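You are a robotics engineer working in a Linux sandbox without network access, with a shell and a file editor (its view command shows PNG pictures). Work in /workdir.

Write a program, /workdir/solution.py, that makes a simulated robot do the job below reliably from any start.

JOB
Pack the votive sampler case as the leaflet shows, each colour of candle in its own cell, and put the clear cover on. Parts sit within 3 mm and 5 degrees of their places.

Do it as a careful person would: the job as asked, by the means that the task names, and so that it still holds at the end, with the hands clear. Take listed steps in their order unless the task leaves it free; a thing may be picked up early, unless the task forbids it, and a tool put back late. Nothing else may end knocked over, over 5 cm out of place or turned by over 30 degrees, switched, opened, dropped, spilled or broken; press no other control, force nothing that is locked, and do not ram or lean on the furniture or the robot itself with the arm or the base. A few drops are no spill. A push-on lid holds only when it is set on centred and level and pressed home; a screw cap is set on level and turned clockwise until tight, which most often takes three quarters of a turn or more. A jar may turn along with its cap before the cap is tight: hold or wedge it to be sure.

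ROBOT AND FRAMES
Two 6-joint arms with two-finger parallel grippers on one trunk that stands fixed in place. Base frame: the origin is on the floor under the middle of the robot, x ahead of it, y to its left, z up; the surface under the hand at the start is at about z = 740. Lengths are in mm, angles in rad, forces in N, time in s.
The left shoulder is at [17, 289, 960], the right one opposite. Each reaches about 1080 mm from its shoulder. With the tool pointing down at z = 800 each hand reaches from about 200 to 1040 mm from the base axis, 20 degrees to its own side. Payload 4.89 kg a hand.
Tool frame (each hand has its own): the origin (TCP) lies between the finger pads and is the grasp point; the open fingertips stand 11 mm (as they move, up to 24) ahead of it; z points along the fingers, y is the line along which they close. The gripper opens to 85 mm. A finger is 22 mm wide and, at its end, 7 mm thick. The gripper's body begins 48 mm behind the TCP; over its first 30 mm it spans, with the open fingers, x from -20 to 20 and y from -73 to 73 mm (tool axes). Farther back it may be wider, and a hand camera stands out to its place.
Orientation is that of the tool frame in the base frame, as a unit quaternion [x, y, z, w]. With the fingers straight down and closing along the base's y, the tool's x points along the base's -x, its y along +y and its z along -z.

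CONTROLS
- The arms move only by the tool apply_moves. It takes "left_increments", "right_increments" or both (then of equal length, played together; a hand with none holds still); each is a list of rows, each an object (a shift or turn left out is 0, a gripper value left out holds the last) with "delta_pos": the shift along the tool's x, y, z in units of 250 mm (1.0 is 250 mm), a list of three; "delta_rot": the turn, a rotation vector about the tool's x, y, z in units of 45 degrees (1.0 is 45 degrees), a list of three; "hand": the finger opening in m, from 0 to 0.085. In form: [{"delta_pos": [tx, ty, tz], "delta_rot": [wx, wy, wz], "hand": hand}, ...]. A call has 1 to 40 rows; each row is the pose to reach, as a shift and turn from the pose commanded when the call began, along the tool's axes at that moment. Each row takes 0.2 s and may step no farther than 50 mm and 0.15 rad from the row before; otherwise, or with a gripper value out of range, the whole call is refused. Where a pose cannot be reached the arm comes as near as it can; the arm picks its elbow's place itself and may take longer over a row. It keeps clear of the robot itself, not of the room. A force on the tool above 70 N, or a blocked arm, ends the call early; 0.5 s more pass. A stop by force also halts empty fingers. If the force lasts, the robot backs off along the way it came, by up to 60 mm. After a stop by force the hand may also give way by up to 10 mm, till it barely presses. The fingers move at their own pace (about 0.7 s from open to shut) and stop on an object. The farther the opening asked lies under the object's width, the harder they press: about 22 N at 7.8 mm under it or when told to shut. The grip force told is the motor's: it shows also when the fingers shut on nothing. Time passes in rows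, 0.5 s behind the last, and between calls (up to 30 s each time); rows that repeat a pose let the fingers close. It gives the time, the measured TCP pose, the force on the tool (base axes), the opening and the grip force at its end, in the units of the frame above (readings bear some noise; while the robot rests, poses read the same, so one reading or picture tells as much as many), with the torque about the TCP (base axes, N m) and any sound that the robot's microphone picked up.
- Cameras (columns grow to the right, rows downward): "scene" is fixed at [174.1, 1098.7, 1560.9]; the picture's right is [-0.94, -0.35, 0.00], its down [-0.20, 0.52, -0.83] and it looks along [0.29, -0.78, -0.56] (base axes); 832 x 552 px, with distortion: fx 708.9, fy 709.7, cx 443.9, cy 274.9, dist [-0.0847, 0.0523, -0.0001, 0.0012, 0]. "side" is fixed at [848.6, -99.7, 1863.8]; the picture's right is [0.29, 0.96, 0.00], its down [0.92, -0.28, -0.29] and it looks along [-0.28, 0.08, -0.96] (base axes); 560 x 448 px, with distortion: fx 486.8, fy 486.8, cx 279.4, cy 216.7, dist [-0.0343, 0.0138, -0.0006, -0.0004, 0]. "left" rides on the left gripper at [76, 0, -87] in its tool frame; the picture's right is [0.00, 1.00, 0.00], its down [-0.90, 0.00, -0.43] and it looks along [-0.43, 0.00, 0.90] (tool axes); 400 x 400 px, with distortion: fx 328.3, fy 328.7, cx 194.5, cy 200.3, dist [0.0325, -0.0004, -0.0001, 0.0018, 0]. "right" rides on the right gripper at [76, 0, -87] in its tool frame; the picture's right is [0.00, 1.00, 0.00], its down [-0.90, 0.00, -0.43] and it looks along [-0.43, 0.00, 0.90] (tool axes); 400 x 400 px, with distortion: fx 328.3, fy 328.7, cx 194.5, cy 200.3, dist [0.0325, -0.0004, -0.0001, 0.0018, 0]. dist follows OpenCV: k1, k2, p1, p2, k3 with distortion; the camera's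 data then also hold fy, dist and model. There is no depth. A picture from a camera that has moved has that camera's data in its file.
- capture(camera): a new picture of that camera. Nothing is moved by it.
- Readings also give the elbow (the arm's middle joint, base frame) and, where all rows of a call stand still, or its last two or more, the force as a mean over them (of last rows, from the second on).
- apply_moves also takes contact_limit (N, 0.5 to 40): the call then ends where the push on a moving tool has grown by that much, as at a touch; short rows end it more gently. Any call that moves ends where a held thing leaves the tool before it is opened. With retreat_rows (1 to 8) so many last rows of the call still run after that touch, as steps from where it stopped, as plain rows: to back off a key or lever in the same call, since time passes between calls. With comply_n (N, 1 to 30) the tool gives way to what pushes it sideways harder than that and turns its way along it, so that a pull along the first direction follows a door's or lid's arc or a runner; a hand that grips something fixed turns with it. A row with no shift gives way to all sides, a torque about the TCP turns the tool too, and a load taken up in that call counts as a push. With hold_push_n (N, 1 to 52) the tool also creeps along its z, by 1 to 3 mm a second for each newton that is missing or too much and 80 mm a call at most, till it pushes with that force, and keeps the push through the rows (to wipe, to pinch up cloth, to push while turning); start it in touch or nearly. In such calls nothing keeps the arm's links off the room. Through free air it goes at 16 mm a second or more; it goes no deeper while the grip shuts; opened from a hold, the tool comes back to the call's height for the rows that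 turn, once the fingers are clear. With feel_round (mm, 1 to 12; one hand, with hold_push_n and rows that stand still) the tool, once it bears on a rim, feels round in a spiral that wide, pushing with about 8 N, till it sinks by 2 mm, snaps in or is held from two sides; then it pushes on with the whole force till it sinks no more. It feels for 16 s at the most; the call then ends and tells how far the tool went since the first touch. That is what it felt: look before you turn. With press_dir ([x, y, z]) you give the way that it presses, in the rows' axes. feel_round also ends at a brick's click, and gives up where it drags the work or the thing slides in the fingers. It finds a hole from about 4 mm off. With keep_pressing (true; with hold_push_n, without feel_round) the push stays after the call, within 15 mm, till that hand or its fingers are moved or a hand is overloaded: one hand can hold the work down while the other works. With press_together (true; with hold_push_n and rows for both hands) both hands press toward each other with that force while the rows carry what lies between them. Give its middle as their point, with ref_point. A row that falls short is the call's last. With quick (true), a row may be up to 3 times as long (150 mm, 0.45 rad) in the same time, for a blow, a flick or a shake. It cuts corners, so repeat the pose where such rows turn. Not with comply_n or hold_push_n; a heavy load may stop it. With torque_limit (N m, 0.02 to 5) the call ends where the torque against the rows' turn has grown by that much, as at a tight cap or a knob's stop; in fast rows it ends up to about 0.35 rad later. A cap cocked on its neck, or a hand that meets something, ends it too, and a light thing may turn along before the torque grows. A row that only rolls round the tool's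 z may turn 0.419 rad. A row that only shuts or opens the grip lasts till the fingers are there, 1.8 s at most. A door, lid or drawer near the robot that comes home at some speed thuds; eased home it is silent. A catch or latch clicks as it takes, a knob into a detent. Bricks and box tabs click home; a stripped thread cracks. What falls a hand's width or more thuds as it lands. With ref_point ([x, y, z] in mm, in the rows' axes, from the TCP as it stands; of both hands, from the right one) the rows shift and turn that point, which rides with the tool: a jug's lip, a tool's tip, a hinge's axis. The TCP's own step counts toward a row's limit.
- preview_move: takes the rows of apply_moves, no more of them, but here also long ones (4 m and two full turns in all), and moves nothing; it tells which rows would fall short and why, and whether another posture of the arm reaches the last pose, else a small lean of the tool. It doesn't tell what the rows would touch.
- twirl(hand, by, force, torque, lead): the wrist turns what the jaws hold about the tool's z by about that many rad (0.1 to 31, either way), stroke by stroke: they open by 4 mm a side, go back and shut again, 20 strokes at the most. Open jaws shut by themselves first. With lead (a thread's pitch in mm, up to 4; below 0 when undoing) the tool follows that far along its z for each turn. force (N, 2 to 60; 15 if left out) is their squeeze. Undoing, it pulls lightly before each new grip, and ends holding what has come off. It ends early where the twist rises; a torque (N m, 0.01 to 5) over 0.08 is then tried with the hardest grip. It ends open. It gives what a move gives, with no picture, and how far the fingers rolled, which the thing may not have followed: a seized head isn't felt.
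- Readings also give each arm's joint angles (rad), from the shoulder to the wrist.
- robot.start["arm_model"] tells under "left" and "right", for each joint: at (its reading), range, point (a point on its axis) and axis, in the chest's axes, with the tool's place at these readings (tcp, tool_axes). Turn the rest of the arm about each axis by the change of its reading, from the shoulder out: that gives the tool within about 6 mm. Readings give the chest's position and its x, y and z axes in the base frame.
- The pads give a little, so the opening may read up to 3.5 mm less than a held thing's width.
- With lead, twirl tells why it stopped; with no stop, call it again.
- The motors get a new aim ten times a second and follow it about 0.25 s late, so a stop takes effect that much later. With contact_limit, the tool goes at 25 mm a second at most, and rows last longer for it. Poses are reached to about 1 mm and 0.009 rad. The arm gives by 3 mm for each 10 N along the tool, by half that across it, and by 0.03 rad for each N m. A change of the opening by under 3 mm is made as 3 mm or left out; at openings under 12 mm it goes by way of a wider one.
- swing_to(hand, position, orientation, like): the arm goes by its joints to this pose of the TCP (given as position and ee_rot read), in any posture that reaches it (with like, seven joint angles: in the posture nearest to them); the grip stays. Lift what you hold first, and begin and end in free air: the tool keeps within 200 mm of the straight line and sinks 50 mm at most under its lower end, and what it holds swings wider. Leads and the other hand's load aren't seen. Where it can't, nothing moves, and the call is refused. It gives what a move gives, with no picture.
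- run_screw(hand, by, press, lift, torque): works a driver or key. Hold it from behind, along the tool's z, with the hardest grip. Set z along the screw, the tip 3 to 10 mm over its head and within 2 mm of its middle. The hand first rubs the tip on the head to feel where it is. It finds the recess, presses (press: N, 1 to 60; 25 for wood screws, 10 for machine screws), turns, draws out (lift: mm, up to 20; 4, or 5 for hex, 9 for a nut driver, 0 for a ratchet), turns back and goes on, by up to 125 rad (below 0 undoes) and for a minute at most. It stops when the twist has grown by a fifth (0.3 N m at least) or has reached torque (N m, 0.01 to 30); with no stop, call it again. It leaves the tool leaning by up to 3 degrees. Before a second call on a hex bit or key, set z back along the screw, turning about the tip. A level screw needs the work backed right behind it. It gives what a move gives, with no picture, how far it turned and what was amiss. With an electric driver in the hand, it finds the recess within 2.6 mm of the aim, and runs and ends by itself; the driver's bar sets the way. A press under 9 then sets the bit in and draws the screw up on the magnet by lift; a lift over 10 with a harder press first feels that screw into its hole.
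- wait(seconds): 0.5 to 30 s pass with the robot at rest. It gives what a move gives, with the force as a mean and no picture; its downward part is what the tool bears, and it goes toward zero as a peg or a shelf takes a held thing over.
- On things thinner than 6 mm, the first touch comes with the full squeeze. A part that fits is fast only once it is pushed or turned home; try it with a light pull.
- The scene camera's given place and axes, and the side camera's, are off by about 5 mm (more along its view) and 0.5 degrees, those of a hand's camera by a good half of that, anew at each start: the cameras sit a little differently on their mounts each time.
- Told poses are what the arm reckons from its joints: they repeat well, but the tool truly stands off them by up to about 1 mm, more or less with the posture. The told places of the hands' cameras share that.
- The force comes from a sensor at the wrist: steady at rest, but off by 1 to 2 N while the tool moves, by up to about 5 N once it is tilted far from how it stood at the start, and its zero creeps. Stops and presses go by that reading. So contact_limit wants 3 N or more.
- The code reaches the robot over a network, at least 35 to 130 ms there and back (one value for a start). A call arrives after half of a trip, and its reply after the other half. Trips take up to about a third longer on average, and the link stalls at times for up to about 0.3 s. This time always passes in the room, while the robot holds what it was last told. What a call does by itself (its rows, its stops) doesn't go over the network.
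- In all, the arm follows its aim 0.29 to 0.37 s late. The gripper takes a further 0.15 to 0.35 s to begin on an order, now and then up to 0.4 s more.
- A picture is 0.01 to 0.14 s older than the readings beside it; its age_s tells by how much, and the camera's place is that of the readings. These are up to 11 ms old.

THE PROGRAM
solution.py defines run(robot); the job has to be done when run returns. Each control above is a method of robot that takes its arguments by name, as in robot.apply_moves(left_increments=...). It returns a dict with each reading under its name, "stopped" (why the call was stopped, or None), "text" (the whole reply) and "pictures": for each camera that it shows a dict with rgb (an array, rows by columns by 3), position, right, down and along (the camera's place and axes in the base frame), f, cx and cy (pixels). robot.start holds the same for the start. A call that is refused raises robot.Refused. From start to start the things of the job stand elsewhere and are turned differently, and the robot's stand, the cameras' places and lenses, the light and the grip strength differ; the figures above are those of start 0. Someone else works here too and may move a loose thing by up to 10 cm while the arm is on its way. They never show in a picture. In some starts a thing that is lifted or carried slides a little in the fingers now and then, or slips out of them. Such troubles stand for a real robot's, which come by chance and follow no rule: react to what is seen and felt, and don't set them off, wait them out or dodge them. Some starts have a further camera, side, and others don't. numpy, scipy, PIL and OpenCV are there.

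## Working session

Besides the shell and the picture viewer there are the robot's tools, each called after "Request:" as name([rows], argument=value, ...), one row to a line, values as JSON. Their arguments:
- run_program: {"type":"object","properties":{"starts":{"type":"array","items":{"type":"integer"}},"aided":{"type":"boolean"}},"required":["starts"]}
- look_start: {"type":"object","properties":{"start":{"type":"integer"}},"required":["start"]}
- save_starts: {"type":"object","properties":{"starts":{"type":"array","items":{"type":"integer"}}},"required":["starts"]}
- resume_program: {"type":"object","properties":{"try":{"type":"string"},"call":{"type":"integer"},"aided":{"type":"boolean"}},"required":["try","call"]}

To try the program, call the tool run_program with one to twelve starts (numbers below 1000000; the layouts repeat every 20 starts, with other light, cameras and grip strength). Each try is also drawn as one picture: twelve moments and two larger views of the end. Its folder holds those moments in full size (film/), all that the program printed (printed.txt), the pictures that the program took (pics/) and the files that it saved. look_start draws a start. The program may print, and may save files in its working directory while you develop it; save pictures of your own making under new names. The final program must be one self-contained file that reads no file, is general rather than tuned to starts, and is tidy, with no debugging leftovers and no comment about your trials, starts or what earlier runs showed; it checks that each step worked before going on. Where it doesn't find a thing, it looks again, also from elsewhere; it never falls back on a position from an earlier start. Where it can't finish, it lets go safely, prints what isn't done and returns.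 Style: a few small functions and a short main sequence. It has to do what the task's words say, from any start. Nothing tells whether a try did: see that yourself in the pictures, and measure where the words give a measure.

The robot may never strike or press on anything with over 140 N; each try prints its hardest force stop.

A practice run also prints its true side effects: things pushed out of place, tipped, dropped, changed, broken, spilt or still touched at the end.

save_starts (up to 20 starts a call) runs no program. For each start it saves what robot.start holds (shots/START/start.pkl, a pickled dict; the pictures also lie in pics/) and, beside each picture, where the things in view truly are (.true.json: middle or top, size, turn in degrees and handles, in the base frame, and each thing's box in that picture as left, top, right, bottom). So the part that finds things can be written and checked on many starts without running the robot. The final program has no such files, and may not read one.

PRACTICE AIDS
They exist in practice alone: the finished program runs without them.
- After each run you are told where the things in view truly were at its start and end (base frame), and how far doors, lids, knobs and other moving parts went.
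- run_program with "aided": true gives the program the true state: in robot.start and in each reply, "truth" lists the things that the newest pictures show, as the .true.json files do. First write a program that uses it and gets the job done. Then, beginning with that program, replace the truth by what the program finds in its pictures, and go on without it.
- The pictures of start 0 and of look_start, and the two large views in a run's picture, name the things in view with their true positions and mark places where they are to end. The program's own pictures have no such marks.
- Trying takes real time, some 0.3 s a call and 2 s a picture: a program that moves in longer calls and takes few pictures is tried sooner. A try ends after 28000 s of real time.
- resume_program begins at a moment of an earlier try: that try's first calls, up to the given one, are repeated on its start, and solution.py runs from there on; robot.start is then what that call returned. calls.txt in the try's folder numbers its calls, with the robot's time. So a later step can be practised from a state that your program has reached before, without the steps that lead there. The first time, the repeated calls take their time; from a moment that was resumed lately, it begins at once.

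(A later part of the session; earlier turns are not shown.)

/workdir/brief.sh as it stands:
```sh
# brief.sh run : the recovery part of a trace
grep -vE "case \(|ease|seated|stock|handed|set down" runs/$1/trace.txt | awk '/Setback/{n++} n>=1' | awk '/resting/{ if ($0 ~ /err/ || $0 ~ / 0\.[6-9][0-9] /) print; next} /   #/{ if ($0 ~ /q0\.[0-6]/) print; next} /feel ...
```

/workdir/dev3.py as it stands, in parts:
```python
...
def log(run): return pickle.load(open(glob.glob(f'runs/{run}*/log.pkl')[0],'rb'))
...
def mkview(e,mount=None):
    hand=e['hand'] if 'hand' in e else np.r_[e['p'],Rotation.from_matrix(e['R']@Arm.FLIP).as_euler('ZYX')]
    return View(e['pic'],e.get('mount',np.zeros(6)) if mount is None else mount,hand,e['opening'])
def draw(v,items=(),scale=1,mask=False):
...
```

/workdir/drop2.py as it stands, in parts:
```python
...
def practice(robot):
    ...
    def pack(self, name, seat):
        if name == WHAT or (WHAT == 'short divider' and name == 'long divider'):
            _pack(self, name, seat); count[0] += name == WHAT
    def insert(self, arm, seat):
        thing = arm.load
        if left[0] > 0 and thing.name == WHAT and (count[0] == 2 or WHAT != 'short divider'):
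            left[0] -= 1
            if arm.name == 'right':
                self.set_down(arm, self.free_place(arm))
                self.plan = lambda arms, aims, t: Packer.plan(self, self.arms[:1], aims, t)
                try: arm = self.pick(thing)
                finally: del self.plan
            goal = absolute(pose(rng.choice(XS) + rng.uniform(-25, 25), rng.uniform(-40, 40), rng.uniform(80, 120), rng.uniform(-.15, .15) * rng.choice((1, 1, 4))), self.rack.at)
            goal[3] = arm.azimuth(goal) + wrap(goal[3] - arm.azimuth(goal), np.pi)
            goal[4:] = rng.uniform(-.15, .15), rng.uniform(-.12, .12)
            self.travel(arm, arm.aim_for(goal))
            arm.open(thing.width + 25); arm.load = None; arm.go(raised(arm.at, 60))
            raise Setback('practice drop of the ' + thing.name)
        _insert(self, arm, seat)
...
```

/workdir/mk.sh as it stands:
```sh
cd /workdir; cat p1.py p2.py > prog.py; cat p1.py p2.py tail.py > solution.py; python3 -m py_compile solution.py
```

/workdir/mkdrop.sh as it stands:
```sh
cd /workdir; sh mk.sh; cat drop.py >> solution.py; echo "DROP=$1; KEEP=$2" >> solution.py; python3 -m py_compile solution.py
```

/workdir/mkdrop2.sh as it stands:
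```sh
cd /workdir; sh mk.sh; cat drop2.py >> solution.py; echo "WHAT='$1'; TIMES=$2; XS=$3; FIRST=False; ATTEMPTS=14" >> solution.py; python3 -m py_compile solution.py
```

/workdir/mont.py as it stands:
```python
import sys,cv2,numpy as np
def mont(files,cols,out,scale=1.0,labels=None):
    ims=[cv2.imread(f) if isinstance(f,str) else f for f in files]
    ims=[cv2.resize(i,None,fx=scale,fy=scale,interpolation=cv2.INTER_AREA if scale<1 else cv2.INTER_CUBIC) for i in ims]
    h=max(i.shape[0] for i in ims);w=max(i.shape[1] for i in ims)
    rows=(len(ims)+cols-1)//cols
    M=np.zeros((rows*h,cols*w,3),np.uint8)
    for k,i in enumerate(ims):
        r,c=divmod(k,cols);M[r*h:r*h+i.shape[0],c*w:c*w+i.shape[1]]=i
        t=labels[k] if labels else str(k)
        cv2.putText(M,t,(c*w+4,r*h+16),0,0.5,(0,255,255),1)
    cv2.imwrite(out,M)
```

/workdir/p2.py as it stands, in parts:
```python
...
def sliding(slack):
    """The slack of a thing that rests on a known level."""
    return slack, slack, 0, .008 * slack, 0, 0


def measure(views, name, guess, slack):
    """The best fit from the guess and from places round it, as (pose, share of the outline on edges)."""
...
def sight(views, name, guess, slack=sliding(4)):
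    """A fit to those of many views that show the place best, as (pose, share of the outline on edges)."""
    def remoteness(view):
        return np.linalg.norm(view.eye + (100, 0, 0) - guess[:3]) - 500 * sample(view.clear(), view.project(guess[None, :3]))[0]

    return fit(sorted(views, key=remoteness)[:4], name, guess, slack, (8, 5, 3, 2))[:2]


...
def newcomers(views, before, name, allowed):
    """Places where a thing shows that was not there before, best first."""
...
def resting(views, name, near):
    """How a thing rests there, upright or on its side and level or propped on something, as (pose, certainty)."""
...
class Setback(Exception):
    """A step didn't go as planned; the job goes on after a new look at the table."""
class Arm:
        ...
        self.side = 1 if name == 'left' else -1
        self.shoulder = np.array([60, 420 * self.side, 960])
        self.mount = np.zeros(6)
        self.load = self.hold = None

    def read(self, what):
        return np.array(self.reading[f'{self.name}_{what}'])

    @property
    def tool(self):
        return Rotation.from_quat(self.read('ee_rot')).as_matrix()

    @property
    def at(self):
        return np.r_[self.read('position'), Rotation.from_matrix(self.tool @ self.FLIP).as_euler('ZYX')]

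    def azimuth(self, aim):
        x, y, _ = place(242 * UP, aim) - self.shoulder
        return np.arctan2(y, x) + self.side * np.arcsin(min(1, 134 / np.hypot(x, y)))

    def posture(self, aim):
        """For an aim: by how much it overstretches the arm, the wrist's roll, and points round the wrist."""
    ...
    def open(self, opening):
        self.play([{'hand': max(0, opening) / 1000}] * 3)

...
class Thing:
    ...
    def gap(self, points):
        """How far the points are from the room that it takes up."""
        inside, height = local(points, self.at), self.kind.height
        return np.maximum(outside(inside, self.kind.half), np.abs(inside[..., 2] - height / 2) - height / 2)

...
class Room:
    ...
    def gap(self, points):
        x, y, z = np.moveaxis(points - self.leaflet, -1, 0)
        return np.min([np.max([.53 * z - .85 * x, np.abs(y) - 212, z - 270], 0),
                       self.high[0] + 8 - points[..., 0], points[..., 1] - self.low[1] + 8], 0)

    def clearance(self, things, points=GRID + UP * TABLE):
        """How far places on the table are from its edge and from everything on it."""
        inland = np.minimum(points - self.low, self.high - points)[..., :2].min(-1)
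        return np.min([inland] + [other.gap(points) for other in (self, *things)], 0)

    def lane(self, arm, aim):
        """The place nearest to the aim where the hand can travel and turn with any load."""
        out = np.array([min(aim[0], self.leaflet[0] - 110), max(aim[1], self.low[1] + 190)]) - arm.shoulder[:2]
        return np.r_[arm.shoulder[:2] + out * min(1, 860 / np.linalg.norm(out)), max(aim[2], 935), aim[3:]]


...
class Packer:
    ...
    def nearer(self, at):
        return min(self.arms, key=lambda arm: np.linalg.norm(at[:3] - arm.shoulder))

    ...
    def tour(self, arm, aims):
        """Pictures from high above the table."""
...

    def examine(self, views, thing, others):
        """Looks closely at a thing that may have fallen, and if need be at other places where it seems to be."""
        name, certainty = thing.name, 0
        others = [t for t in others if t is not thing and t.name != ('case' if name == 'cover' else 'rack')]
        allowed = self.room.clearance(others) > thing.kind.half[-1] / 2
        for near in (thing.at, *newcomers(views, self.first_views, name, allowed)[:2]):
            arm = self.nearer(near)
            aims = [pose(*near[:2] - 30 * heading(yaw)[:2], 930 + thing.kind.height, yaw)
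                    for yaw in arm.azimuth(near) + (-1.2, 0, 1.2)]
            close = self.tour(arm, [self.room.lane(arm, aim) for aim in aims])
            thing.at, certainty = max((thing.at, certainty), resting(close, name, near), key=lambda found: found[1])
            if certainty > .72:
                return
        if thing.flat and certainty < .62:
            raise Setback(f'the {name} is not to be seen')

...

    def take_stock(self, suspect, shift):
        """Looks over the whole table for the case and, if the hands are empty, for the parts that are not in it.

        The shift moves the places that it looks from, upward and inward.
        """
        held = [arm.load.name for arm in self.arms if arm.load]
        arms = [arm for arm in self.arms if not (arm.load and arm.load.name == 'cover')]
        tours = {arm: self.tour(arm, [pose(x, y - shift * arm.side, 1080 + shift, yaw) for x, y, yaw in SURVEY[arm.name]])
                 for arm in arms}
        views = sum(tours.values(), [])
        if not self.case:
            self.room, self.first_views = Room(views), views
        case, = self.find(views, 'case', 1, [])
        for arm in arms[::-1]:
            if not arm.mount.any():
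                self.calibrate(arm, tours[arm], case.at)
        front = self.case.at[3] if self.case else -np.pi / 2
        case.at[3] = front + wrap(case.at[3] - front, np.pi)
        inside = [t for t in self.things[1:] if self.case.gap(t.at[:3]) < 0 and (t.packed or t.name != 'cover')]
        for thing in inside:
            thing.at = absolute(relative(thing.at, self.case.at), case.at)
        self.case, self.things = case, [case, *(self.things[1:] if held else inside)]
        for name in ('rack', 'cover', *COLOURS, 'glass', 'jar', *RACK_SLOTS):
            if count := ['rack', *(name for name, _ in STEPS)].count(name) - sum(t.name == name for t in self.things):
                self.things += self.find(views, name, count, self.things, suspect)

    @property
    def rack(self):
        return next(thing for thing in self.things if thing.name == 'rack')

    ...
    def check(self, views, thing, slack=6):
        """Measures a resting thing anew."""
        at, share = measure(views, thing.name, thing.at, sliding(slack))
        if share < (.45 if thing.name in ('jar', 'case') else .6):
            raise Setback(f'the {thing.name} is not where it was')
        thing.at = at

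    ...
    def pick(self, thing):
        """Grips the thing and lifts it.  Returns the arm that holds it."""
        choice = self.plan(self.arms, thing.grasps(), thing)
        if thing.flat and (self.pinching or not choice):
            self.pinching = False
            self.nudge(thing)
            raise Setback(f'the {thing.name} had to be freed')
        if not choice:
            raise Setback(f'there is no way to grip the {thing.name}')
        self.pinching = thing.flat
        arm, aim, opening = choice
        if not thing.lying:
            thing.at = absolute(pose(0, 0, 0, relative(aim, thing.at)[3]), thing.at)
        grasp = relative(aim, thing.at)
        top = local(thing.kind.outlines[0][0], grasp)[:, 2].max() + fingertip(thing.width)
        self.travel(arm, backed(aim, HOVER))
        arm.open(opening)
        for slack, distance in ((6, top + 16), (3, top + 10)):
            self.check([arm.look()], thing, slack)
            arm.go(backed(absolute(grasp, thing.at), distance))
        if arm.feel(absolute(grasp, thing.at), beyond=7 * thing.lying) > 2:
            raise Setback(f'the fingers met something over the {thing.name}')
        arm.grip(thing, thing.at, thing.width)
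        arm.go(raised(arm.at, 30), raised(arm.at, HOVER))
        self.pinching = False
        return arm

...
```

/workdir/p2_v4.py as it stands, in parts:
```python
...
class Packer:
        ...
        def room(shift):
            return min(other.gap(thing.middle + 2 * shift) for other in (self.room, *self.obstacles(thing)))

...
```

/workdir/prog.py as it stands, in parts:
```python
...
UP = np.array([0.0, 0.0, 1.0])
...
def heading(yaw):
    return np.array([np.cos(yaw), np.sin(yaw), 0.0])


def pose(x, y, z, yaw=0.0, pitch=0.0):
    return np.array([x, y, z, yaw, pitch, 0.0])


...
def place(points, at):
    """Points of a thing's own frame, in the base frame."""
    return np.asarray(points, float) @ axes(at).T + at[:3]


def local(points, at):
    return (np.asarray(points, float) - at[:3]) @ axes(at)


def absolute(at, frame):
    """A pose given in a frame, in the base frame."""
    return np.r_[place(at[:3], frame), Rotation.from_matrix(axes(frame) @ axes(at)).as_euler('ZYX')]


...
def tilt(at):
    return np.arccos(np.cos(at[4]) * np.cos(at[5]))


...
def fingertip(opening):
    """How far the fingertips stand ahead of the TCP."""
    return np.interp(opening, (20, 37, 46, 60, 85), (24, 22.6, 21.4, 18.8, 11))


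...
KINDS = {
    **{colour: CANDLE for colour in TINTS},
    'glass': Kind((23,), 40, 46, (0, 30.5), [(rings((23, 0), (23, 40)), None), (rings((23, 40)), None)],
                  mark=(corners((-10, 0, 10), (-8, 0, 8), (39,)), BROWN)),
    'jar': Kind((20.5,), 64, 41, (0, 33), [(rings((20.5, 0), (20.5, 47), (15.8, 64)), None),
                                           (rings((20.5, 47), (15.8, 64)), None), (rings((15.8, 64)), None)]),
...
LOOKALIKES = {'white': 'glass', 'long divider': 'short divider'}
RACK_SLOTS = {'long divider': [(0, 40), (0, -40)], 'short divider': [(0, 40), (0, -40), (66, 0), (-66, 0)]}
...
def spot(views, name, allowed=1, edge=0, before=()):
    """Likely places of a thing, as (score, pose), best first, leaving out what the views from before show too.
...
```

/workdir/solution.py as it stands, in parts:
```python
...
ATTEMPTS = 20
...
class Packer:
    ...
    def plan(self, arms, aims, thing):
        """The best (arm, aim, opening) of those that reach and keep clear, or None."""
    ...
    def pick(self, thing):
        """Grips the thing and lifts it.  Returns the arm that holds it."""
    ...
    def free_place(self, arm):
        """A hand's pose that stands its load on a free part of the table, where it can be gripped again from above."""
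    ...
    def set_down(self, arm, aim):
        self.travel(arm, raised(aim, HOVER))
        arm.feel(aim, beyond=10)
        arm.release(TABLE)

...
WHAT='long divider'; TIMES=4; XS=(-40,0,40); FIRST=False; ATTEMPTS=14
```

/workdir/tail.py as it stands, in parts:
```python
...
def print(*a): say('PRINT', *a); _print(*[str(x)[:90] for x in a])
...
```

```bash
cd /workdir && rm -f v/a.png && python3 - <<'E'
from dev3 import *
ims=[];lab=[]
for run,ns in (('030_start41',(37,38,39)),('030_start46',(37,38,39)),('030_start52',(76,77,78))):
    l=log(run)
    for n in ns:
        ims.append(draw(mkview(l[n]),[(f['name'],f['at']) for f in l[n]['fits']])); lab.append(run[-2:]+' #%d'%n)
mont(ims,3,'v/a.png',labels=lab)
E
grep -B2 -A8 "left the tool" runs/024_start66/trace.txt | head -30 | cut -c1-200;  grep -A6 "left the tool" runs/013_start43/trace.txt | head -12 | cut -c1-200
```

```text
 202 c119    #25 short divider (827.6 216.4 746.0 | -85.9 0.0 0.0) q0.98 d[ 0.  -0.2  0.   0.1  0. ] err [-0.4 -0.4  0. ] tilt 0
 206 c121    feel -0.4  F[ 0.5 -0.3  1. ]
 209 c123 !! STOP ['pack', 'pick'] stopped in row 5 (left hand): the held thing left the tool; the commanded pose is now the measured one [] (828.8 195.1 857.3 | -86.0 -0.2 -0.3) 0.0
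 209 c123 PRINT Setback: the left arm stopped in row 5 (left hand): the held thing left the tool; the commanded pose is now the measured one
 291 c174    resting? #40 short divider (840.3 216.1 746.0 | 91.9 0.0 0.0) -> (832.6 215.3 757.1 | 94.4 -0.4 108.8) 0.81  err [-0.7 -0.1  0.6] tilt 109
 291 c174 stock case[707.   1.] short divider[820. 348.] short divider[784. 279.] short divider(832.6 215.3 757.1 | 94.4 -0.4 108.8)
 302 c178    feel 4.5 touch F[ 1.1 -0.5  1.7]
 308 c181 dragged short divider
 308 c181 PRINT Setback: there is no way to grip the short divider
 389 c230    resting? #55 short divider (840.6 182.1 746.0 | 93.7 0.0 0.0) -> (833.1 181.2 756.7 | 94.2 -0.4 108.0) 0.78  err [-0.5 -0.7  0.4] tilt 108
 389 c230 stock case[707.   1.] short divider[821. 316.] short divider[785. 248.] short divider(833.1 181.2 756.7 | 94.2 -0.4 108.0)
 400 c234    feel 4.2 touch F[0.6 0.2 1.7]
 173 c108 !! STOP ['pack', 'pick'] stopped in row 5 (left hand): the held thing left the tool; the commanded pose is now the measured one [] (841.3 248.8 858.0 | -78.9 0.1 -0.2) 0.0
 173 c108 PRINT Setback: the left arm stopped: stopped in row 5 (left hand): the held thing left the tool; the commanded pose is now the measured one
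 227 c149 stock [ 247. -592.    0.] [1045.  629.    0.] [851. -52. 740.] [array([-0.4,  1.2,  3.5,  0.7, -1.1,  1. ]), array([ 1.3,  0.4, -0.5,  0. , -0.3, -0. ])] case[602.   9.] long divider[602.   
 245 c155    #38 short divider (837.7 266.7 746.0 | -78.7 0.0 0.0) q0.97 d[ 0.1 -0.7  0.   0.1  0. ] err [ 0.3 -0.3  0. ] tilt 0
 246 c157    #39 short divider (837.8 266.6 746.0 | -78.8 0.0 0.0) q0.98 d[ 0.1  0.   0.  -0.1  0. ] err [ 0.3 -0.3  0. ] tilt 0
 249 c158    feel 0.3  F[-0.2 -0.4 -0.3]
 252 c160 picked short divider left (841.5 245.0 858.7 | -78.9 0.1 -0.1) 2.8
 257 c163    #40 short divider (539.5 8.8 907.0 | 0.3 0.1 0.2) q0.88 d[-0.4 -0.  -0.   0.   0. ] err [-0.4 -0.3 -0. ] tilt 0
```

View /workdir/v/a.png

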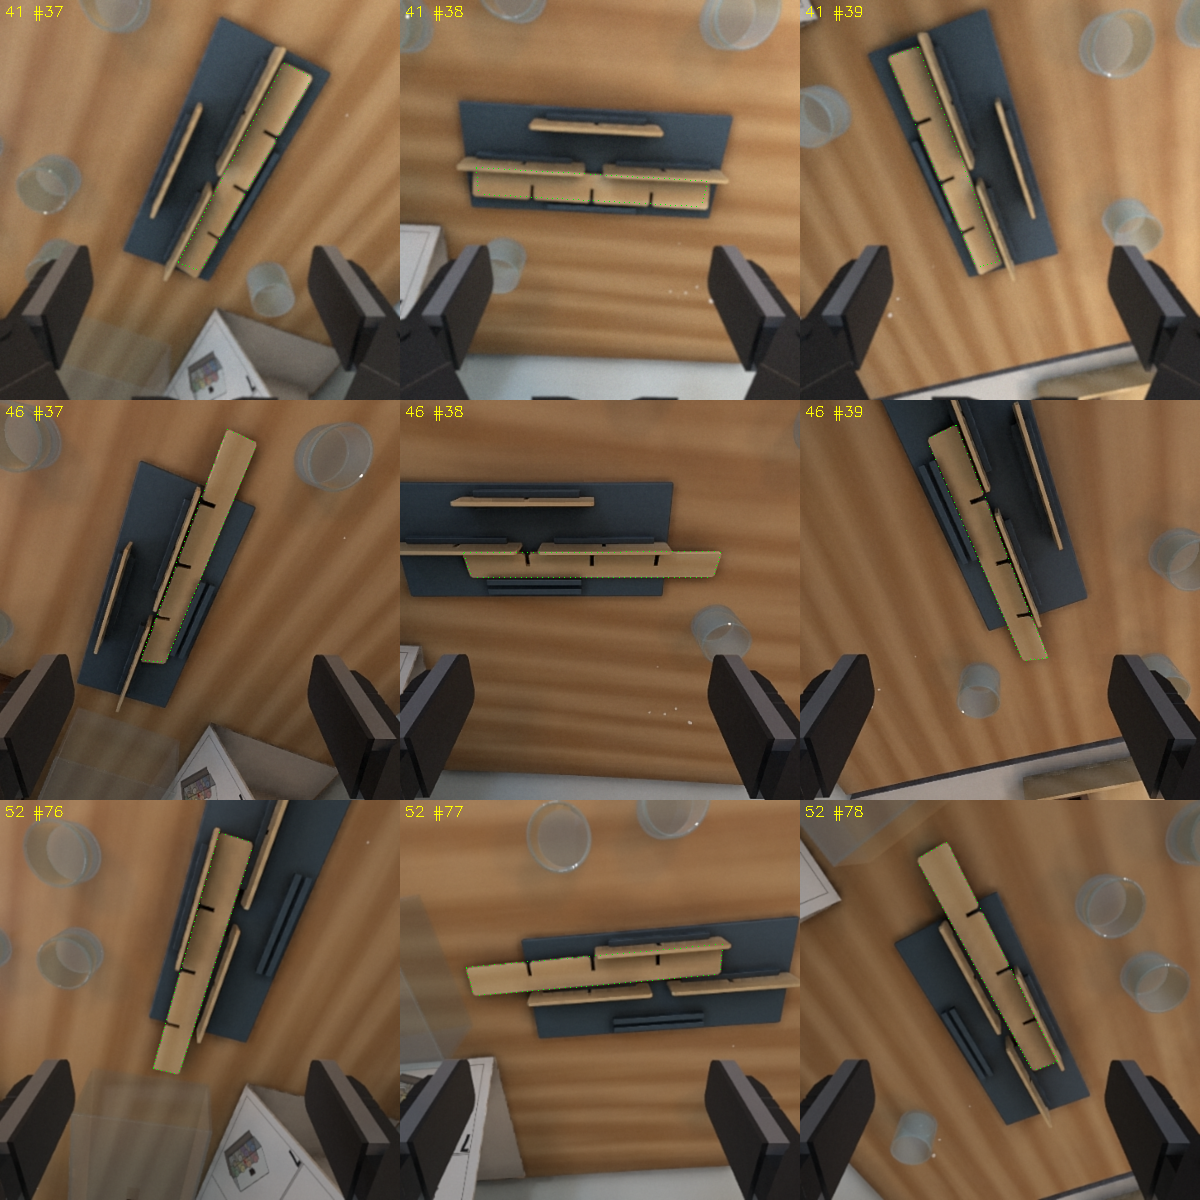

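```bash
cd /workdir && python3 - <<'E'
s=open('p2.py').read()
def rep(a,b,n=1):
    global s
    assert s.count(a)==n,(s.count(a),a)
    s=s.replace(a,b)
old=s[s.index("    def examine(self"):s.index("    def take_stock(self")]
new='''    def screened(self, views, thing):
        """The views, with the dividers that stand round the thing masked out."""
        for view in views:
            view.blocked += [t.hull for t in self.things if t.name in RACK_SLOTS and not t.packed and t is not thing]
        return views

    def examine(self, views, thing):
        """Looks closely at a thing that may have fallen, and if need be at other places where it seems to be."""
        name, certainty = thing.name, 0
        others = [t for t in self.things if t is not thing and t.name != ('case' if name == 'cover' else 'rack')]
        allowed = self.room.clearance(others) > thing.kind.half[-1] / 2
        for near in (thing.at, *newcomers(views, self.first_views, name, allowed)[:2]):
            arm = self.nearer(near)
            aims = [pose(*near[:2] - 30 * heading(yaw)[:2], 930 + thing.kind.height, yaw)
                    for yaw in arm.azimuth(near) + (-1.2, 0, 1.2)]
            close = self.screened(self.tour(arm, [self.room.lane(arm, aim) for aim in aims]), thing)
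            thing.at, certainty = max((thing.at, certainty), resting(close, name, near), key=lambda found: found[1])
            if certainty > .72:
                return
        if thing.flat and certainty < .62:
            raise Setback(f'the {name} is not to be seen')

    def find(self, views, name, count, known):
        """The likeliest things of that name, besides those known."""
        if name in RACK_SLOTS:
            slots = [absolute(pose(x, y, 6), self.rack.at) for x, y in RACK_SLOTS[name]]
            guesses = [(0, at) for at in slots if all(t.gap(at[:3]) > 12 for t in known if t.name in RACK_SLOTS)]
        else:
            guesses = spot(views, name, self.room.clearance(known) > KINDS[name].half[-1] / 2)[:10]
        found = []
        for score, guess in guesses:
            at, share = sight(views, name, guess)
            rival = sight(views, LOOKALIKES[name], guess)[1] if name in LOOKALIKES else 0
            found.append((score + share - rival, Thing(name, at)))
        if len(found) < count:
            raise Setback(f'the {name} is not to be seen')
        return [thing for _, thing in sorted(found, key=lambda f: -f[0])[:count]]

'''
s=s.replace(old,new)
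rep('''        The shift moves the places that it looks from, upward and inward.
''','''        A thing with the suspect's name may have fallen.  The shift moves the places to look from, upward and inward.
''')
rep('''        self.case, self.things = case, [case, *(self.things[1:] if held else inside)]
''','''        known = [case, *(self.things[1:] if held else inside)]
        self.case, self.things = case, list(known)
''')
rep('''                self.things += self.find(views, name, count, self.things, suspect)
''','''                self.things += self.find(views, name, count, self.things)
        for thing in self.things[len(known):]:
            if thing.name == suspect and sight(views, suspect, thing.at)[1] < .7:
                self.examine(views, thing)
''')
rep("at, share = measure(views, thing.name, thing.at, sliding(slack))","at, share = measure(self.screened(views, thing), thing.name, thing.at, sliding(slack))")
rep('''    @property
    def middle(self):''','''    @property
    def hull(self):
        return place(self.kind.outlines[0][0], self.at)

    @property
    def middle(self):''')
rep("top = local(thing.kind.outlines[0][0], grasp)[:, 2].max() + fingertip(thing.width)","top = local(thing.hull, aim)[:, 2].max() + fingertip(thing.width)")
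rep("        held = [arm.load.name for arm in self.arms if arm.load]\n","        held = any(arm.load for arm in self.arms)\n")
open('p2.py','w').write(s)
E
sh mk.sh; cat > t_ex.py <<'E'
from dev3 import *
# the three long-divider cases, with the standing dividers masked
for run,groups in (('030_start41',((37,38,39),(40,41,42))),('030_start46',((37,38,39),)),('030_start52',((76,77,78),(79,80,81)))):
    l=log(run)
    for ns in groups:
        vs=[mkview(l[n]) for n in ns]; near=[f for f in l[ns[-1]]['fits']][0]['guess']
        sh=[Thing('short divider',pose(*t['centre'][:2],746,np.radians(t['yaw']))) for t in l[ns[1]]['truth'] if t['name']=='short divider']
        for v in vs: v.blocked+=[t.hull for t in sh]
        at,q=resting(vs,'long divider',near); t=[t for t in l[ns[1]]['truth'] if t['name']=='long divider'][0]
        print(run,len(sh),place(14*UP,at)-t['centre'],np.degrees(tilt(at)).round(),t['tilt'],round(q,2))
E
python3 t_ex.py
```

```text
030_start41 3 [ 0.64 -0.76  1.51] 73.0 70 0.81
030_start41 3 [ 0.59 -0.67  1.43] 74.0 70 0.81
030_start46 3 [-0.09  0.9  -0.42] 70.0 71 0.83
030_start52 3 [ 0.14 -0.1   1.27] 90.0 90 0.81
030_start52 3 [-0.08 -0.3   1.43] 90.0 90 0.78
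```

```bash
cd /workdir && python3 - <<'E'
s=open('drop2.py').read()
s=s.replace("if left[0] > 0 and thing.name == WHAT and (count[0] == 2 or WHAT != 'short divider'):",
 "if left[0] > 0 and thing.name in WHAT and not any(t.lying for t in self.things if t is not thing) and (thing.name != 'long divider' or left[0] > TIMES - LONGS):")
s=s.replace("if name == WHAT or (WHAT == 'short divider' and name == 'long divider'):","if name in RACK_SLOTS:")
s=s.replace("""            if arm.name == 'right':
                self.set_down(arm, self.free_place(arm))
                self.plan = lambda arms, aims, t: Packer.plan(self, self.arms[:1], aims, t)
                try: arm = self.pick(thing)
                finally: del self.plan
""","""            if arm.name == 'right':
                left[0] += 1; return _insert(self, arm, seat)
""")
s=s.replace("goal = absolute(pose(rng.choice(XS) + rng.uniform(-25, 25), rng.uniform(-40, 40), rng.uniform(80, 120), rng.uniform(-.15, .15) * rng.choice((1, 1, 4))), self.rack.at)",
 "x, y, _ = local(thing.at[:3], self.rack.at)\n            goal = absolute(pose(x + rng.uniform(-15, 15), y + rng.uniform(-14, 14), rng.uniform(60, 100), rng.uniform(-.08, .08)), self.rack.at)")
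s=s.replace("goal[4:] = rng.uniform(-.15, .15), rng.uniform(-.12, .12)","goal[4:] = rng.uniform(-.25, .25) * (1 if thing.name[0] == 's' else .4), rng.uniform(-.12, .12)")
open('drop3.py','w').write(s)
E
cat > mkdrop3.sh <<'E'
cd /workdir; sh mk.sh; cat drop3.py >> solution.py; echo "WHAT=RACK_SLOTS; TIMES=$1; LONGS=$2; ATTEMPTS=16" >> solution.py; python3 -m py_compile solution.py
E
sh mkdrop3.sh 5 2
```

```text
(no output)
```

Request:
run_program(starts=[41,46,52,43,48,55], aided=true)

```text
start 41: the program ran to its end; ended at 1026 s after 597 calls; force stops 0; side effects: none; picture: runs/031_start41/film.png
truly, at the start (base frame, mm): sampler case middle [468.0, 1.0, 757.0], turned -8.0 degrees; long divider middle [809.0, 320.0, 760.0], turned -90.0 degrees; short divider middle [769.0, 386.0, 760.0], turned -90.0 degrees; short divider middle [769.0, 254.0, 760.0], turned -90.0 degrees; short divider middle [729.0, 320.0, 760.0], turned -90.0 degrees; votive glass middle [639.0, 423.0, 760.0], turned -155.0 degrees; votive candle middle [643.0, -228.0, 767.0], turned -120.0 degrees; votive glass middle [655.0, 160.0, 760.0], turned 61.0 degrees; votive candle middle [509.0, -142.0, 767.0], turned -143.0 degrees; votive glass middle [628.0, 253.0, 760.0], turned 180.0 degrees; votive candle middle [572.0, -190.0, 767.0], turned 86.0 degrees; votive glass middle [395.0, 350.0, 760.0], turned 149.0 degrees; votive candle middle [692.0, -373.0, 767.0], turned 164.0 degrees; votive glass middle [881.0, 226.0, 760.0], turned 45.0 degrees; votive candle middle [355.0, -163.0, 767.0], turned 161.0 degrees; votive glass middle [550.0, 258.0, 760.0], turned 130.0 degrees
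truly, at the end (base frame, mm): sampler case middle [469.0, -1.0, 757.0], turned -9.0 degrees; long divider middle [469.0, -2.0, 759.0], turned -9.0 degrees; short divider middle [469.0, -1.0, 759.0], turned 81.0 degrees; short divider middle [528.0, -11.0, 759.0], turned 81.0 degrees; short divider middle [411.0, 7.0, 759.0], turned 81.0 degrees; votive glass middle [639.0, 423.0, 760.0], turned -155.0 degrees; votive candle middle [643.0, -228.0, 767.0], turned -120.0 degrees; votive glass middle [655.0, 160.0, 760.0], turned 61.0 degrees; votive candle middle [509.0, -142.0, 767.0], turned -143.0 degrees; votive glass middle [628.0, 253.0, 760.0], turned 180.0 degrees; votive candle middle [572.0, -190.0, 767.0], turned 86.0 degrees; votive glass middle [395.0, 350.0, 760.0], turned 149.0 degrees; votive candle middle [692.0, -373.0, 767.0], turned 164.0 degrees; votive glass middle [881.0, 226.0, 760.0], turned 45.0 degrees; votive candle middle [355.0, -163.0, 767.0], turned 161.0 degrees; votive glass middle [550.0, 258.0, 760.0], turned 130.0 degrees
Setback: practice drop of the long divider
Setback: the long divider had to be freed
Setback: practice drop of the short divider
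Setback: the short divider had to be freed
The case is packed and covered.

start 46: the program ran to its end; ended at 1048 s after 613 calls; force stops 0; side effects: none; picture: runs/031_start46/film.png
truly, at the start (base frame, mm): sampler case middle [707.0, 1.0, 757.0], turned -90.0 degrees; long divider middle [865.0, 285.0, 760.0], turned -86.0 degrees; short divider middle [820.0, 348.0, 760.0], turned -86.0 degrees; short divider middle [829.0, 216.0, 760.0], turned -86.0 degrees; short divider middle [785.0, 279.0, 760.0], turned -86.0 degrees; votive glass middle [537.0, 204.0, 760.0], turned 62.0 degrees; votive candle middle [520.0, -142.0, 767.0], turned -101.0 degrees; votive glass middle [679.0, 189.0, 760.0], turned 80.0 degrees; votive candle middle [846.0, -195.0, 767.0], turned 101.0 degrees; votive glass middle [610.0, 370.0, 760.0], turned -90.0 degrees; votive candle middle [603.0, -83.0, 767.0], turned -85.0 degrees; votive glass middle [899.0, 468.0, 760.0], turned -173.0 degrees; votive candle middle [464.0, -309.0, 767.0], turned 100.0 degrees; votive glass middle [679.0, 380.0, 760.0], turned 174.0 degrees; votive candle middle [759.0, -439.0, 767.0], turned -63.0 degrees; votive glass middle [497.0, 32.0, 760.0], turned 112.0 degrees
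truly, at the end (base frame, mm): sampler case middle [708.0, 1.0, 757.0], turned -90.0 degrees; long divider middle [708.0, 1.0, 759.0], turned -90.0 degrees; short divider middle [708.0, 1.0, 759.0], turned -180.0 degrees; short divider middle [708.0, -58.0, 759.0], turned -180.0 degrees; short divider middle [708.0, 60.0, 759.0], turned -180.0 degrees; votive glass middle [537.0, 204.0, 760.0], turned 62.0 degrees; votive candle middle [520.0, -142.0, 767.0], turned -101.0 degrees; votive glass middle [679.0, 189.0, 760.0], turned 80.0 degrees; votive candle middle [846.0, -195.0, 767.0], turned 101.0 degrees; votive glass middle [610.0, 370.0, 760.0], turned -90.0 degrees; votive candle middle [603.0, -83.0, 767.0], turned -85.0 degrees; votive glass middle [899.0, 468.0, 760.0], turned -173.0 degrees; votive candle middle [464.0, -309.0, 767.0], turned 100.0 degrees; votive glass middle [679.0, 380.0, 760.0], turned 174.0 degrees; votive candle middle [759.0, -439.0, 767.0], turned -63.0 degrees; votive glass middle [497.0, 32.0, 760.0], turned 112.0 degrees
Setback: practice drop of the long divider
Setback: the long divider had to be freed
Setback: practice drop of the short divider
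Setback: the short divider had to be freed
The case is packed and covered.

start 52: the program ran to its end; ended at 995 s after 562 calls; force stops 0; side effects: none; picture: runs/031_start52/film.png
truly, at the start (base frame, mm): sampler case middle [428.0, -15.0, 757.0], turned 151.0 degrees; long divider middle [765.0, 288.0, 760.0], turned -90.0 degrees; short divider middle [726.0, 354.0, 760.0], turned -90.0 degrees; short divider middle [725.0, 222.0, 760.0], turned -90.0 degrees; short divider middle [685.0, 288.0, 760.0], turned -90.0 degrees; votive glass middle [399.0, 308.0, 760.0], turned 17.0 degrees; votive candle middle [539.0, -225.0, 767.0], turned -37.0 degrees; votive glass middle [593.0, 213.0, 760.0], turned 163.0 degrees; votive candle middle [576.0, -387.0, 767.0], turned -94.0 degrees; votive glass middle [577.0, 296.0, 760.0], turned -104.0 degrees; votive candle middle [622.0, -312.0, 767.0], turned 46.0 degrees; votive glass middle [506.0, 393.0, 760.0], turned 160.0 degrees; votive candle middle [462.0, -200.0, 767.0], turned 130.0 degrees; votive glass middle [437.0, 215.0, 760.0], turned 176.0 degrees; votive candle middle [659.0, -228.0, 767.0], turned 158.0 degrees; votive glass middle [877.0, 365.0, 760.0], turned -164.0 degrees
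truly, at the end (base frame, mm): sampler case middle [428.0, -16.0, 757.0], turned 151.0 degrees; long divider middle [428.0, -16.0, 759.0], turned -29.0 degrees; short divider middle [428.0, -16.0, 759.0], turned 61.0 degrees; short divider middle [480.0, -45.0, 759.0], turned -119.0 degrees; short divider middle [377.0, 13.0, 759.0], turned 61.0 degrees; votive glass middle [399.0, 308.0, 760.0], turned 17.0 degrees; votive candle middle [539.0, -225.0, 767.0], turned -37.0 degrees; votive glass middle [593.0, 213.0, 760.0], turned 163.0 degrees; votive candle middle [576.0, -387.0, 767.0], turned -94.0 degrees; votive glass middle [577.0, 296.0, 760.0], turned -104.0 degrees; votive candle middle [622.0, -312.0, 767.0], turned 46.0 degrees; votive glass middle [506.0, 393.0, 760.0], turned 160.0 degrees; votive candle middle [462.0, -200.0, 767.0], turned 130.0 degrees; votive glass middle [437.0, 215.0, 760.0], turned 176.0 degrees; votive candle middle [659.0, -228.0, 767.0], turned 158.0 degrees; votive glass middle [877.0, 365.0, 760.0], turned -164.0 degrees
Setback: practice drop of the long divider
Setback: the long divider had to be freed
Setback: practice drop of the short divider
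Setback: the short divider had to be freed
The case is packed and covered.

start 43: the program ran to its end; ended at 1088 s after 662 calls; force stops 0; side effects: none; picture: runs/031_start43/film.png
truly, at the start (base frame, mm): sampler case middle [601.0, 10.0, 757.0], turned -90.0 degrees; long divider middle [864.0, 343.0, 760.0], turned -79.0 degrees; short divider middle [812.0, 400.0, 760.0], turned -79.0 degrees; short divider middle [838.0, 271.0, 760.0], turned -79.0 degrees; short divider middle [786.0, 328.0, 760.0], turned -79.0 degrees; votive glass middle [486.0, 186.0, 760.0], turned -178.0 degrees; votive candle middle [649.0, -430.0, 767.0], turned -54.0 degrees; votive glass middle [459.0, 428.0, 760.0], turned 56.0 degrees; votive candle middle [648.0, -249.0, 767.0], turned 58.0 degrees; votive glass middle [580.0, 221.0, 760.0], turned 51.0 degrees; votive candle middle [676.0, -173.0, 767.0], turned -68.0 degrees; votive glass middle [693.0, 261.0, 760.0], turned 171.0 degrees; votive candle middle [482.0, -401.0, 767.0], turned -5.0 degrees; votive glass middle [381.0, 252.0, 760.0], turned -122.0 degrees; votive candle middle [426.0, -210.0, 767.0], turned -102.0 degrees; votive glass middle [689.0, 358.0, 760.0], turned 62.0 degrees
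truly, at the end (base frame, mm): sampler case middle [601.0, 10.0, 757.0], turned -90.0 degrees; long divider middle [601.0, 10.0, 759.0], turned 91.0 degrees; short divider middle [601.0, 9.0, 759.0], turned -180.0 degrees; short divider middle [602.0, -49.0, 759.0], turned 0.0 degrees; short divider middle [601.0, 68.0, 759.0], turned -179.0 degrees; votive glass middle [486.0, 186.0, 760.0], turned -178.0 degrees; votive candle middle [649.0, -430.0, 767.0], turned -54.0 degrees; votive glass middle [459.0, 428.0, 760.0], turned 56.0 degrees; votive candle middle [648.0, -249.0, 767.0], turned 58.0 degrees; votive glass middle [580.0, 221.0, 760.0], turned 51.0 degrees; votive candle middle [676.0, -173.0, 767.0], turned -68.0 degrees; votive glass middle [693.0, 261.0, 760.0], turned 171.0 degrees; votive candle middle [482.0, -401.0, 767.0], turned -5.0 degrees; votive glass middle [381.0, 252.0, 760.0], turned -122.0 degrees; votive candle middle [426.0, -210.0, 767.0], turned -102.0 degrees; votive glass middle [689.0, 358.0, 760.0], turned 62.0 degrees
Setback: practice drop of the long divider
Setback: practice drop of the long divider
Setback: the fingers met something
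Setback: the long divider had to be freed
Setback: practice drop of the short divider
The case is packed and covered.

start 48: the program ran to its end; ended at 1058 s after 568 calls; force stops 0; side effects: none; picture: runs/031_start48/film.png
truly, at the start (base frame, mm): sampler case middle [557.0, -30.0, 757.0], turned -89.0 degrees; long divider middle [748.0, 278.0, 760.0], turned -91.0 degrees; short divider middle [709.0, 345.0, 760.0], turned -91.0 degrees; short divider middle [707.0, 213.0, 760.0], turned -91.0 degrees; short divider middle [668.0, 279.0, 760.0], turned -91.0 degrees; votive glass middle [422.0, 47.0, 760.0], turned 143.0 degrees; votive candle middle [552.0, -420.0, 767.0], turned 179.0 degrees; votive glass middle [450.0, 161.0, 760.0], turned -16.0 degrees; votive candle middle [632.0, -255.0, 767.0], turned 82.0 degrees; votive glass middle [592.0, 272.0, 760.0], turned 137.0 degrees; votive candle middle [719.0, -400.0, 767.0], turned -117.0 degrees; votive glass middle [404.0, 286.0, 760.0], turned -61.0 degrees; votive candle middle [560.0, -230.0, 767.0], turned 73.0 degrees; votive glass middle [871.0, 254.0, 760.0], turned 103.0 degrees; votive candle middle [362.0, -95.0, 767.0], turned -13.0 degrees; votive glass middle [463.0, 364.0, 760.0], turned 16.0 degrees
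truly, at the end (base frame, mm): sampler case middle [558.0, -31.0, 757.0], turned -89.0 degrees; long divider middle [558.0, -31.0, 759.0], turned -89.0 degrees; short divider middle [558.0, -31.0, 759.0], turned -179.0 degrees; short divider middle [559.0, -90.0, 759.0], turned -179.0 degrees; short divider middle [556.0, 28.0, 759.0], turned -179.0 degrees; votive glass middle [422.0, 47.0, 760.0], turned 143.0 degrees; votive candle middle [552.0, -420.0, 767.0], turned 179.0 degrees; votive glass middle [450.0, 161.0, 760.0], turned -16.0 degrees; votive candle middle [632.0, -255.0, 767.0], turned 82.0 degrees; votive glass middle [592.0, 272.0, 760.0], turned 137.0 degrees; votive candle middle [719.0, -400.0, 767.0], turned -117.0 degrees; votive glass middle [404.0, 286.0, 760.0], turned -61.0 degrees; votive candle middle [560.0, -230.0, 767.0], turned 73.0 degrees; votive glass middle [871.0, 254.0, 760.0], turned 103.0 degrees; votive candle middle [362.0, -95.0, 767.0], turned -13.0 degrees; votive glass middle [463.0, 364.0, 760.0], turned 16.0 degrees
Setback: practice drop of the long divider
Setback: practice drop of the long divider
Setback: practice drop of the short divider
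Setback: the short divider had to be freed
The case is packed and covered.

start 55: the program ran to its end; ended at 1359 s after 773 calls; force stops 0; side effects: none; picture: runs/031_start55/film.png
truly, at the start (base frame, mm): sampler case middle [556.0, 22.0, 757.0], turned -85.0 degrees; long divider middle [730.0, 304.0, 760.0], turned -85.0 degrees; short divider middle [684.0, 366.0, 760.0], turned -85.0 degrees; short divider middle [696.0, 235.0, 760.0], turned -85.0 degrees; short divider middle [650.0, 296.0, 760.0], turned -85.0 degrees; votive glass middle [404.0, 38.0, 760.0], turned 136.0 degrees; votive candle middle [701.0, -236.0, 767.0], turned -8.0 degrees; votive glass middle [497.0, 231.0, 760.0], turned -140.0 degrees; votive candle middle [536.0, -200.0, 767.0], turned -173.0 degrees; votive glass middle [848.0, 237.0, 760.0], turned 159.0 degrees; votive candle middle [635.0, -217.0, 767.0], turned 133.0 degrees; votive glass middle [482.0, 552.0, 760.0], turned -153.0 degrees; votive candle middle [687.0, -358.0, 767.0], turned -180.0 degrees; votive glass middle [810.0, 379.0, 760.0], turned 100.0 degrees; votive candle middle [493.0, -335.0, 767.0], turned 24.0 degrees; votive glass middle [544.0, 323.0, 760.0], turned -159.0 degrees
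truly, at the end (base frame, mm): sampler case middle [557.0, 22.0, 757.0], turned -85.0 degrees; long divider middle [557.0, 22.0, 759.0], turned -85.0 degrees; short divider middle [557.0, 22.0, 759.0], turned -175.0 degrees; short divider middle [561.0, -37.0, 759.0], turned 5.0 degrees; short divider middle [552.0, 81.0, 759.0], turned 5.0 degrees; votive glass middle [404.0, 38.0, 760.0], turned 136.0 degrees; votive candle middle [701.0, -236.0, 767.0], turned -8.0 degrees; votive glass middle [497.0, 231.0, 760.0], turned -140.0 degrees; votive candle middle [536.0, -200.0, 767.0], turned -173.0 degrees; votive glass middle [848.0, 237.0, 760.0], turned 159.0 degrees; votive candle middle [635.0, -217.0, 767.0], turned 133.0 degrees; votive glass middle [482.0, 552.0, 760.0], turned -153.0 degrees; votive candle middle [687.0, -358.0, 767.0], turned -180.0 degrees; votive glass middle [810.0, 379.0, 760.0], turned 100.0 degrees; votive candle middle [493.0, -335.0, 767.0], turned 24.0 degrees; votive glass middle [544.0, 323.0, 760.0], turned -159.0 degrees
Setback: practice drop of the long divider
Setback: the long divider had to be freed
Setback: practice drop of the short divider
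Setback: practice drop of the short divider
Setback: the fingers missed the short divider
Setback: practice drop of the short divider
Setback: practice drop of the short divider
The case is packed and covered.
```

```bash
cd /workdir && cp p1.py p1_v5.py; cp p2.py p2_v5.py; sh brief.sh 031_start43 | grep -v thud | sed -n 1,16p; sh brief.sh 031_start55 | grep -B2 -A3 missed; grep -B4 "met something" runs/031_start43/trace.txt | cut -c1-200; sh mkdrop.sh "['glass','red','white','jar','cover']" "['glass','red','white','jar','cover']"
```

```text
 122 c74   practice drop of the long divider
 206 c129 picked long divider left (858.7 365.9 857.8 | -78.8 0.2 0.1) 2.8 <  feel -0.4  F[ 0.>
 210 c132  practice drop of the long divider
 324 c205    resting? #56 long divider (847.0 314.0 740.0 | 103.1 0.0 0.0) -> (864.1 316.9 741.5 | -78.8 0.0 90.0) 0.85  err [  0.4  -3.4 -1
 337 c209  the fingers met something <  feel 12.5 touch >
 417 c259    resting? #71 long divider (861.8 342.9 746.0 | 100.6 0.0 0.0) -> (854.7 316.3 748.0 | -79.0 0.1 70.0) 0.81  err [-0.3  0.1  0.8
 432 c266 pushed long divider [-24.4 -16.6  12.8] 0 <  feel 0.7  F[ 0.3>
 546 c336    resting? #92 long divider (850.0 284.0 740.0 | 103.1 0.0 0.0) -> (861.9 287.2 747.7 | -79.0 0.1 71.0) 0.82  err [-0.3 -0.1  0.3
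 566 c348 picked long divider left (869.4 180.8 839.3 | -79.4 0.4 -0.3) 27.2 <  feel -7.4  F[ 0.>
 685 c415 picked  left (837.8 247.6 857.8 | -78.8 -0.1 -0.3) 2.8 <  feel -0.3  F[-0.>
 691 c419  practice drop of the 
 789 c479    #116 (831.3 258.8 755.9 | -76.6 0.3 89.4) 0.81  err [-0.1 -0.8  1.1] tilt 90
 804 c490 picked  left (777.1 347.6 859.5 | 101.2 0.4 -0.0) 2.8 <  feel 0.9  F[0.  >
 892 c544 picked  left (802.8 420.5 857.7 | 101.2 0.1 -0.1) 2.8 <  feel -0.1  F[ 0.>
 981 c599 picked  left (806.4 301.5 853.9 | -76.4 0.4 0.1) 28.0 <  feel -3.7 touch >
1088 c662 PRINT The case is packed and covered.
 698 c395 picked  left (651.1 274.7 857.4 | -84.4 0.2 -0.1) 2.7 <  feel -0.7  F[-0.>
 788 c446 picked  left (681.1 387.0 858.0 | 95.3 -0.0 0.2) 2.7 <  feel -0.3  F[-0.>
 880 c499  the fingers missed the  <  feel -4.5 touch >
 969 c551    #120 (720.6 252.3 746.0 | 94.8 0.0 0.0) 0.62  err [24.6 14.2  0. ] tilt 180
 984 c560    #123 (723.1 223.9 746.0 | 94.9 0.0 0.0) 0.97  err [-0.1 -0.2  0. ] tilt 180
1004 c571 picked  left (723.6 202.7 857.9 | -84.7 0.0 -0.2) 2.7 <  feel 0.1  F[-0.1>
 309 c195    resting? #53 long divider (250.0 110.0 740.0 | 89.4 0.0 0.0) -> (245.8 111.8 741.5 | 90.0 0.0 90.0) 0.46 
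 324 c205    resting? #56 long divider (847.0 314.0 740.0 | 103.1 0.0 0.0) -> (864.1 316.9 741.5 | -78.8 0.0 90.0) 0.85  err [  0.4  -3.4 -10.5] tilt 71
 324 c205 stock case[601.   9.] long divider(864.1 316.9 741.5 | -78.8 0.0 90.0)
 337 c209    feel 12.5 touch F[-0.5 -0.3  1.5]
 337 c209 PRINT Setback: the fingers met something
```

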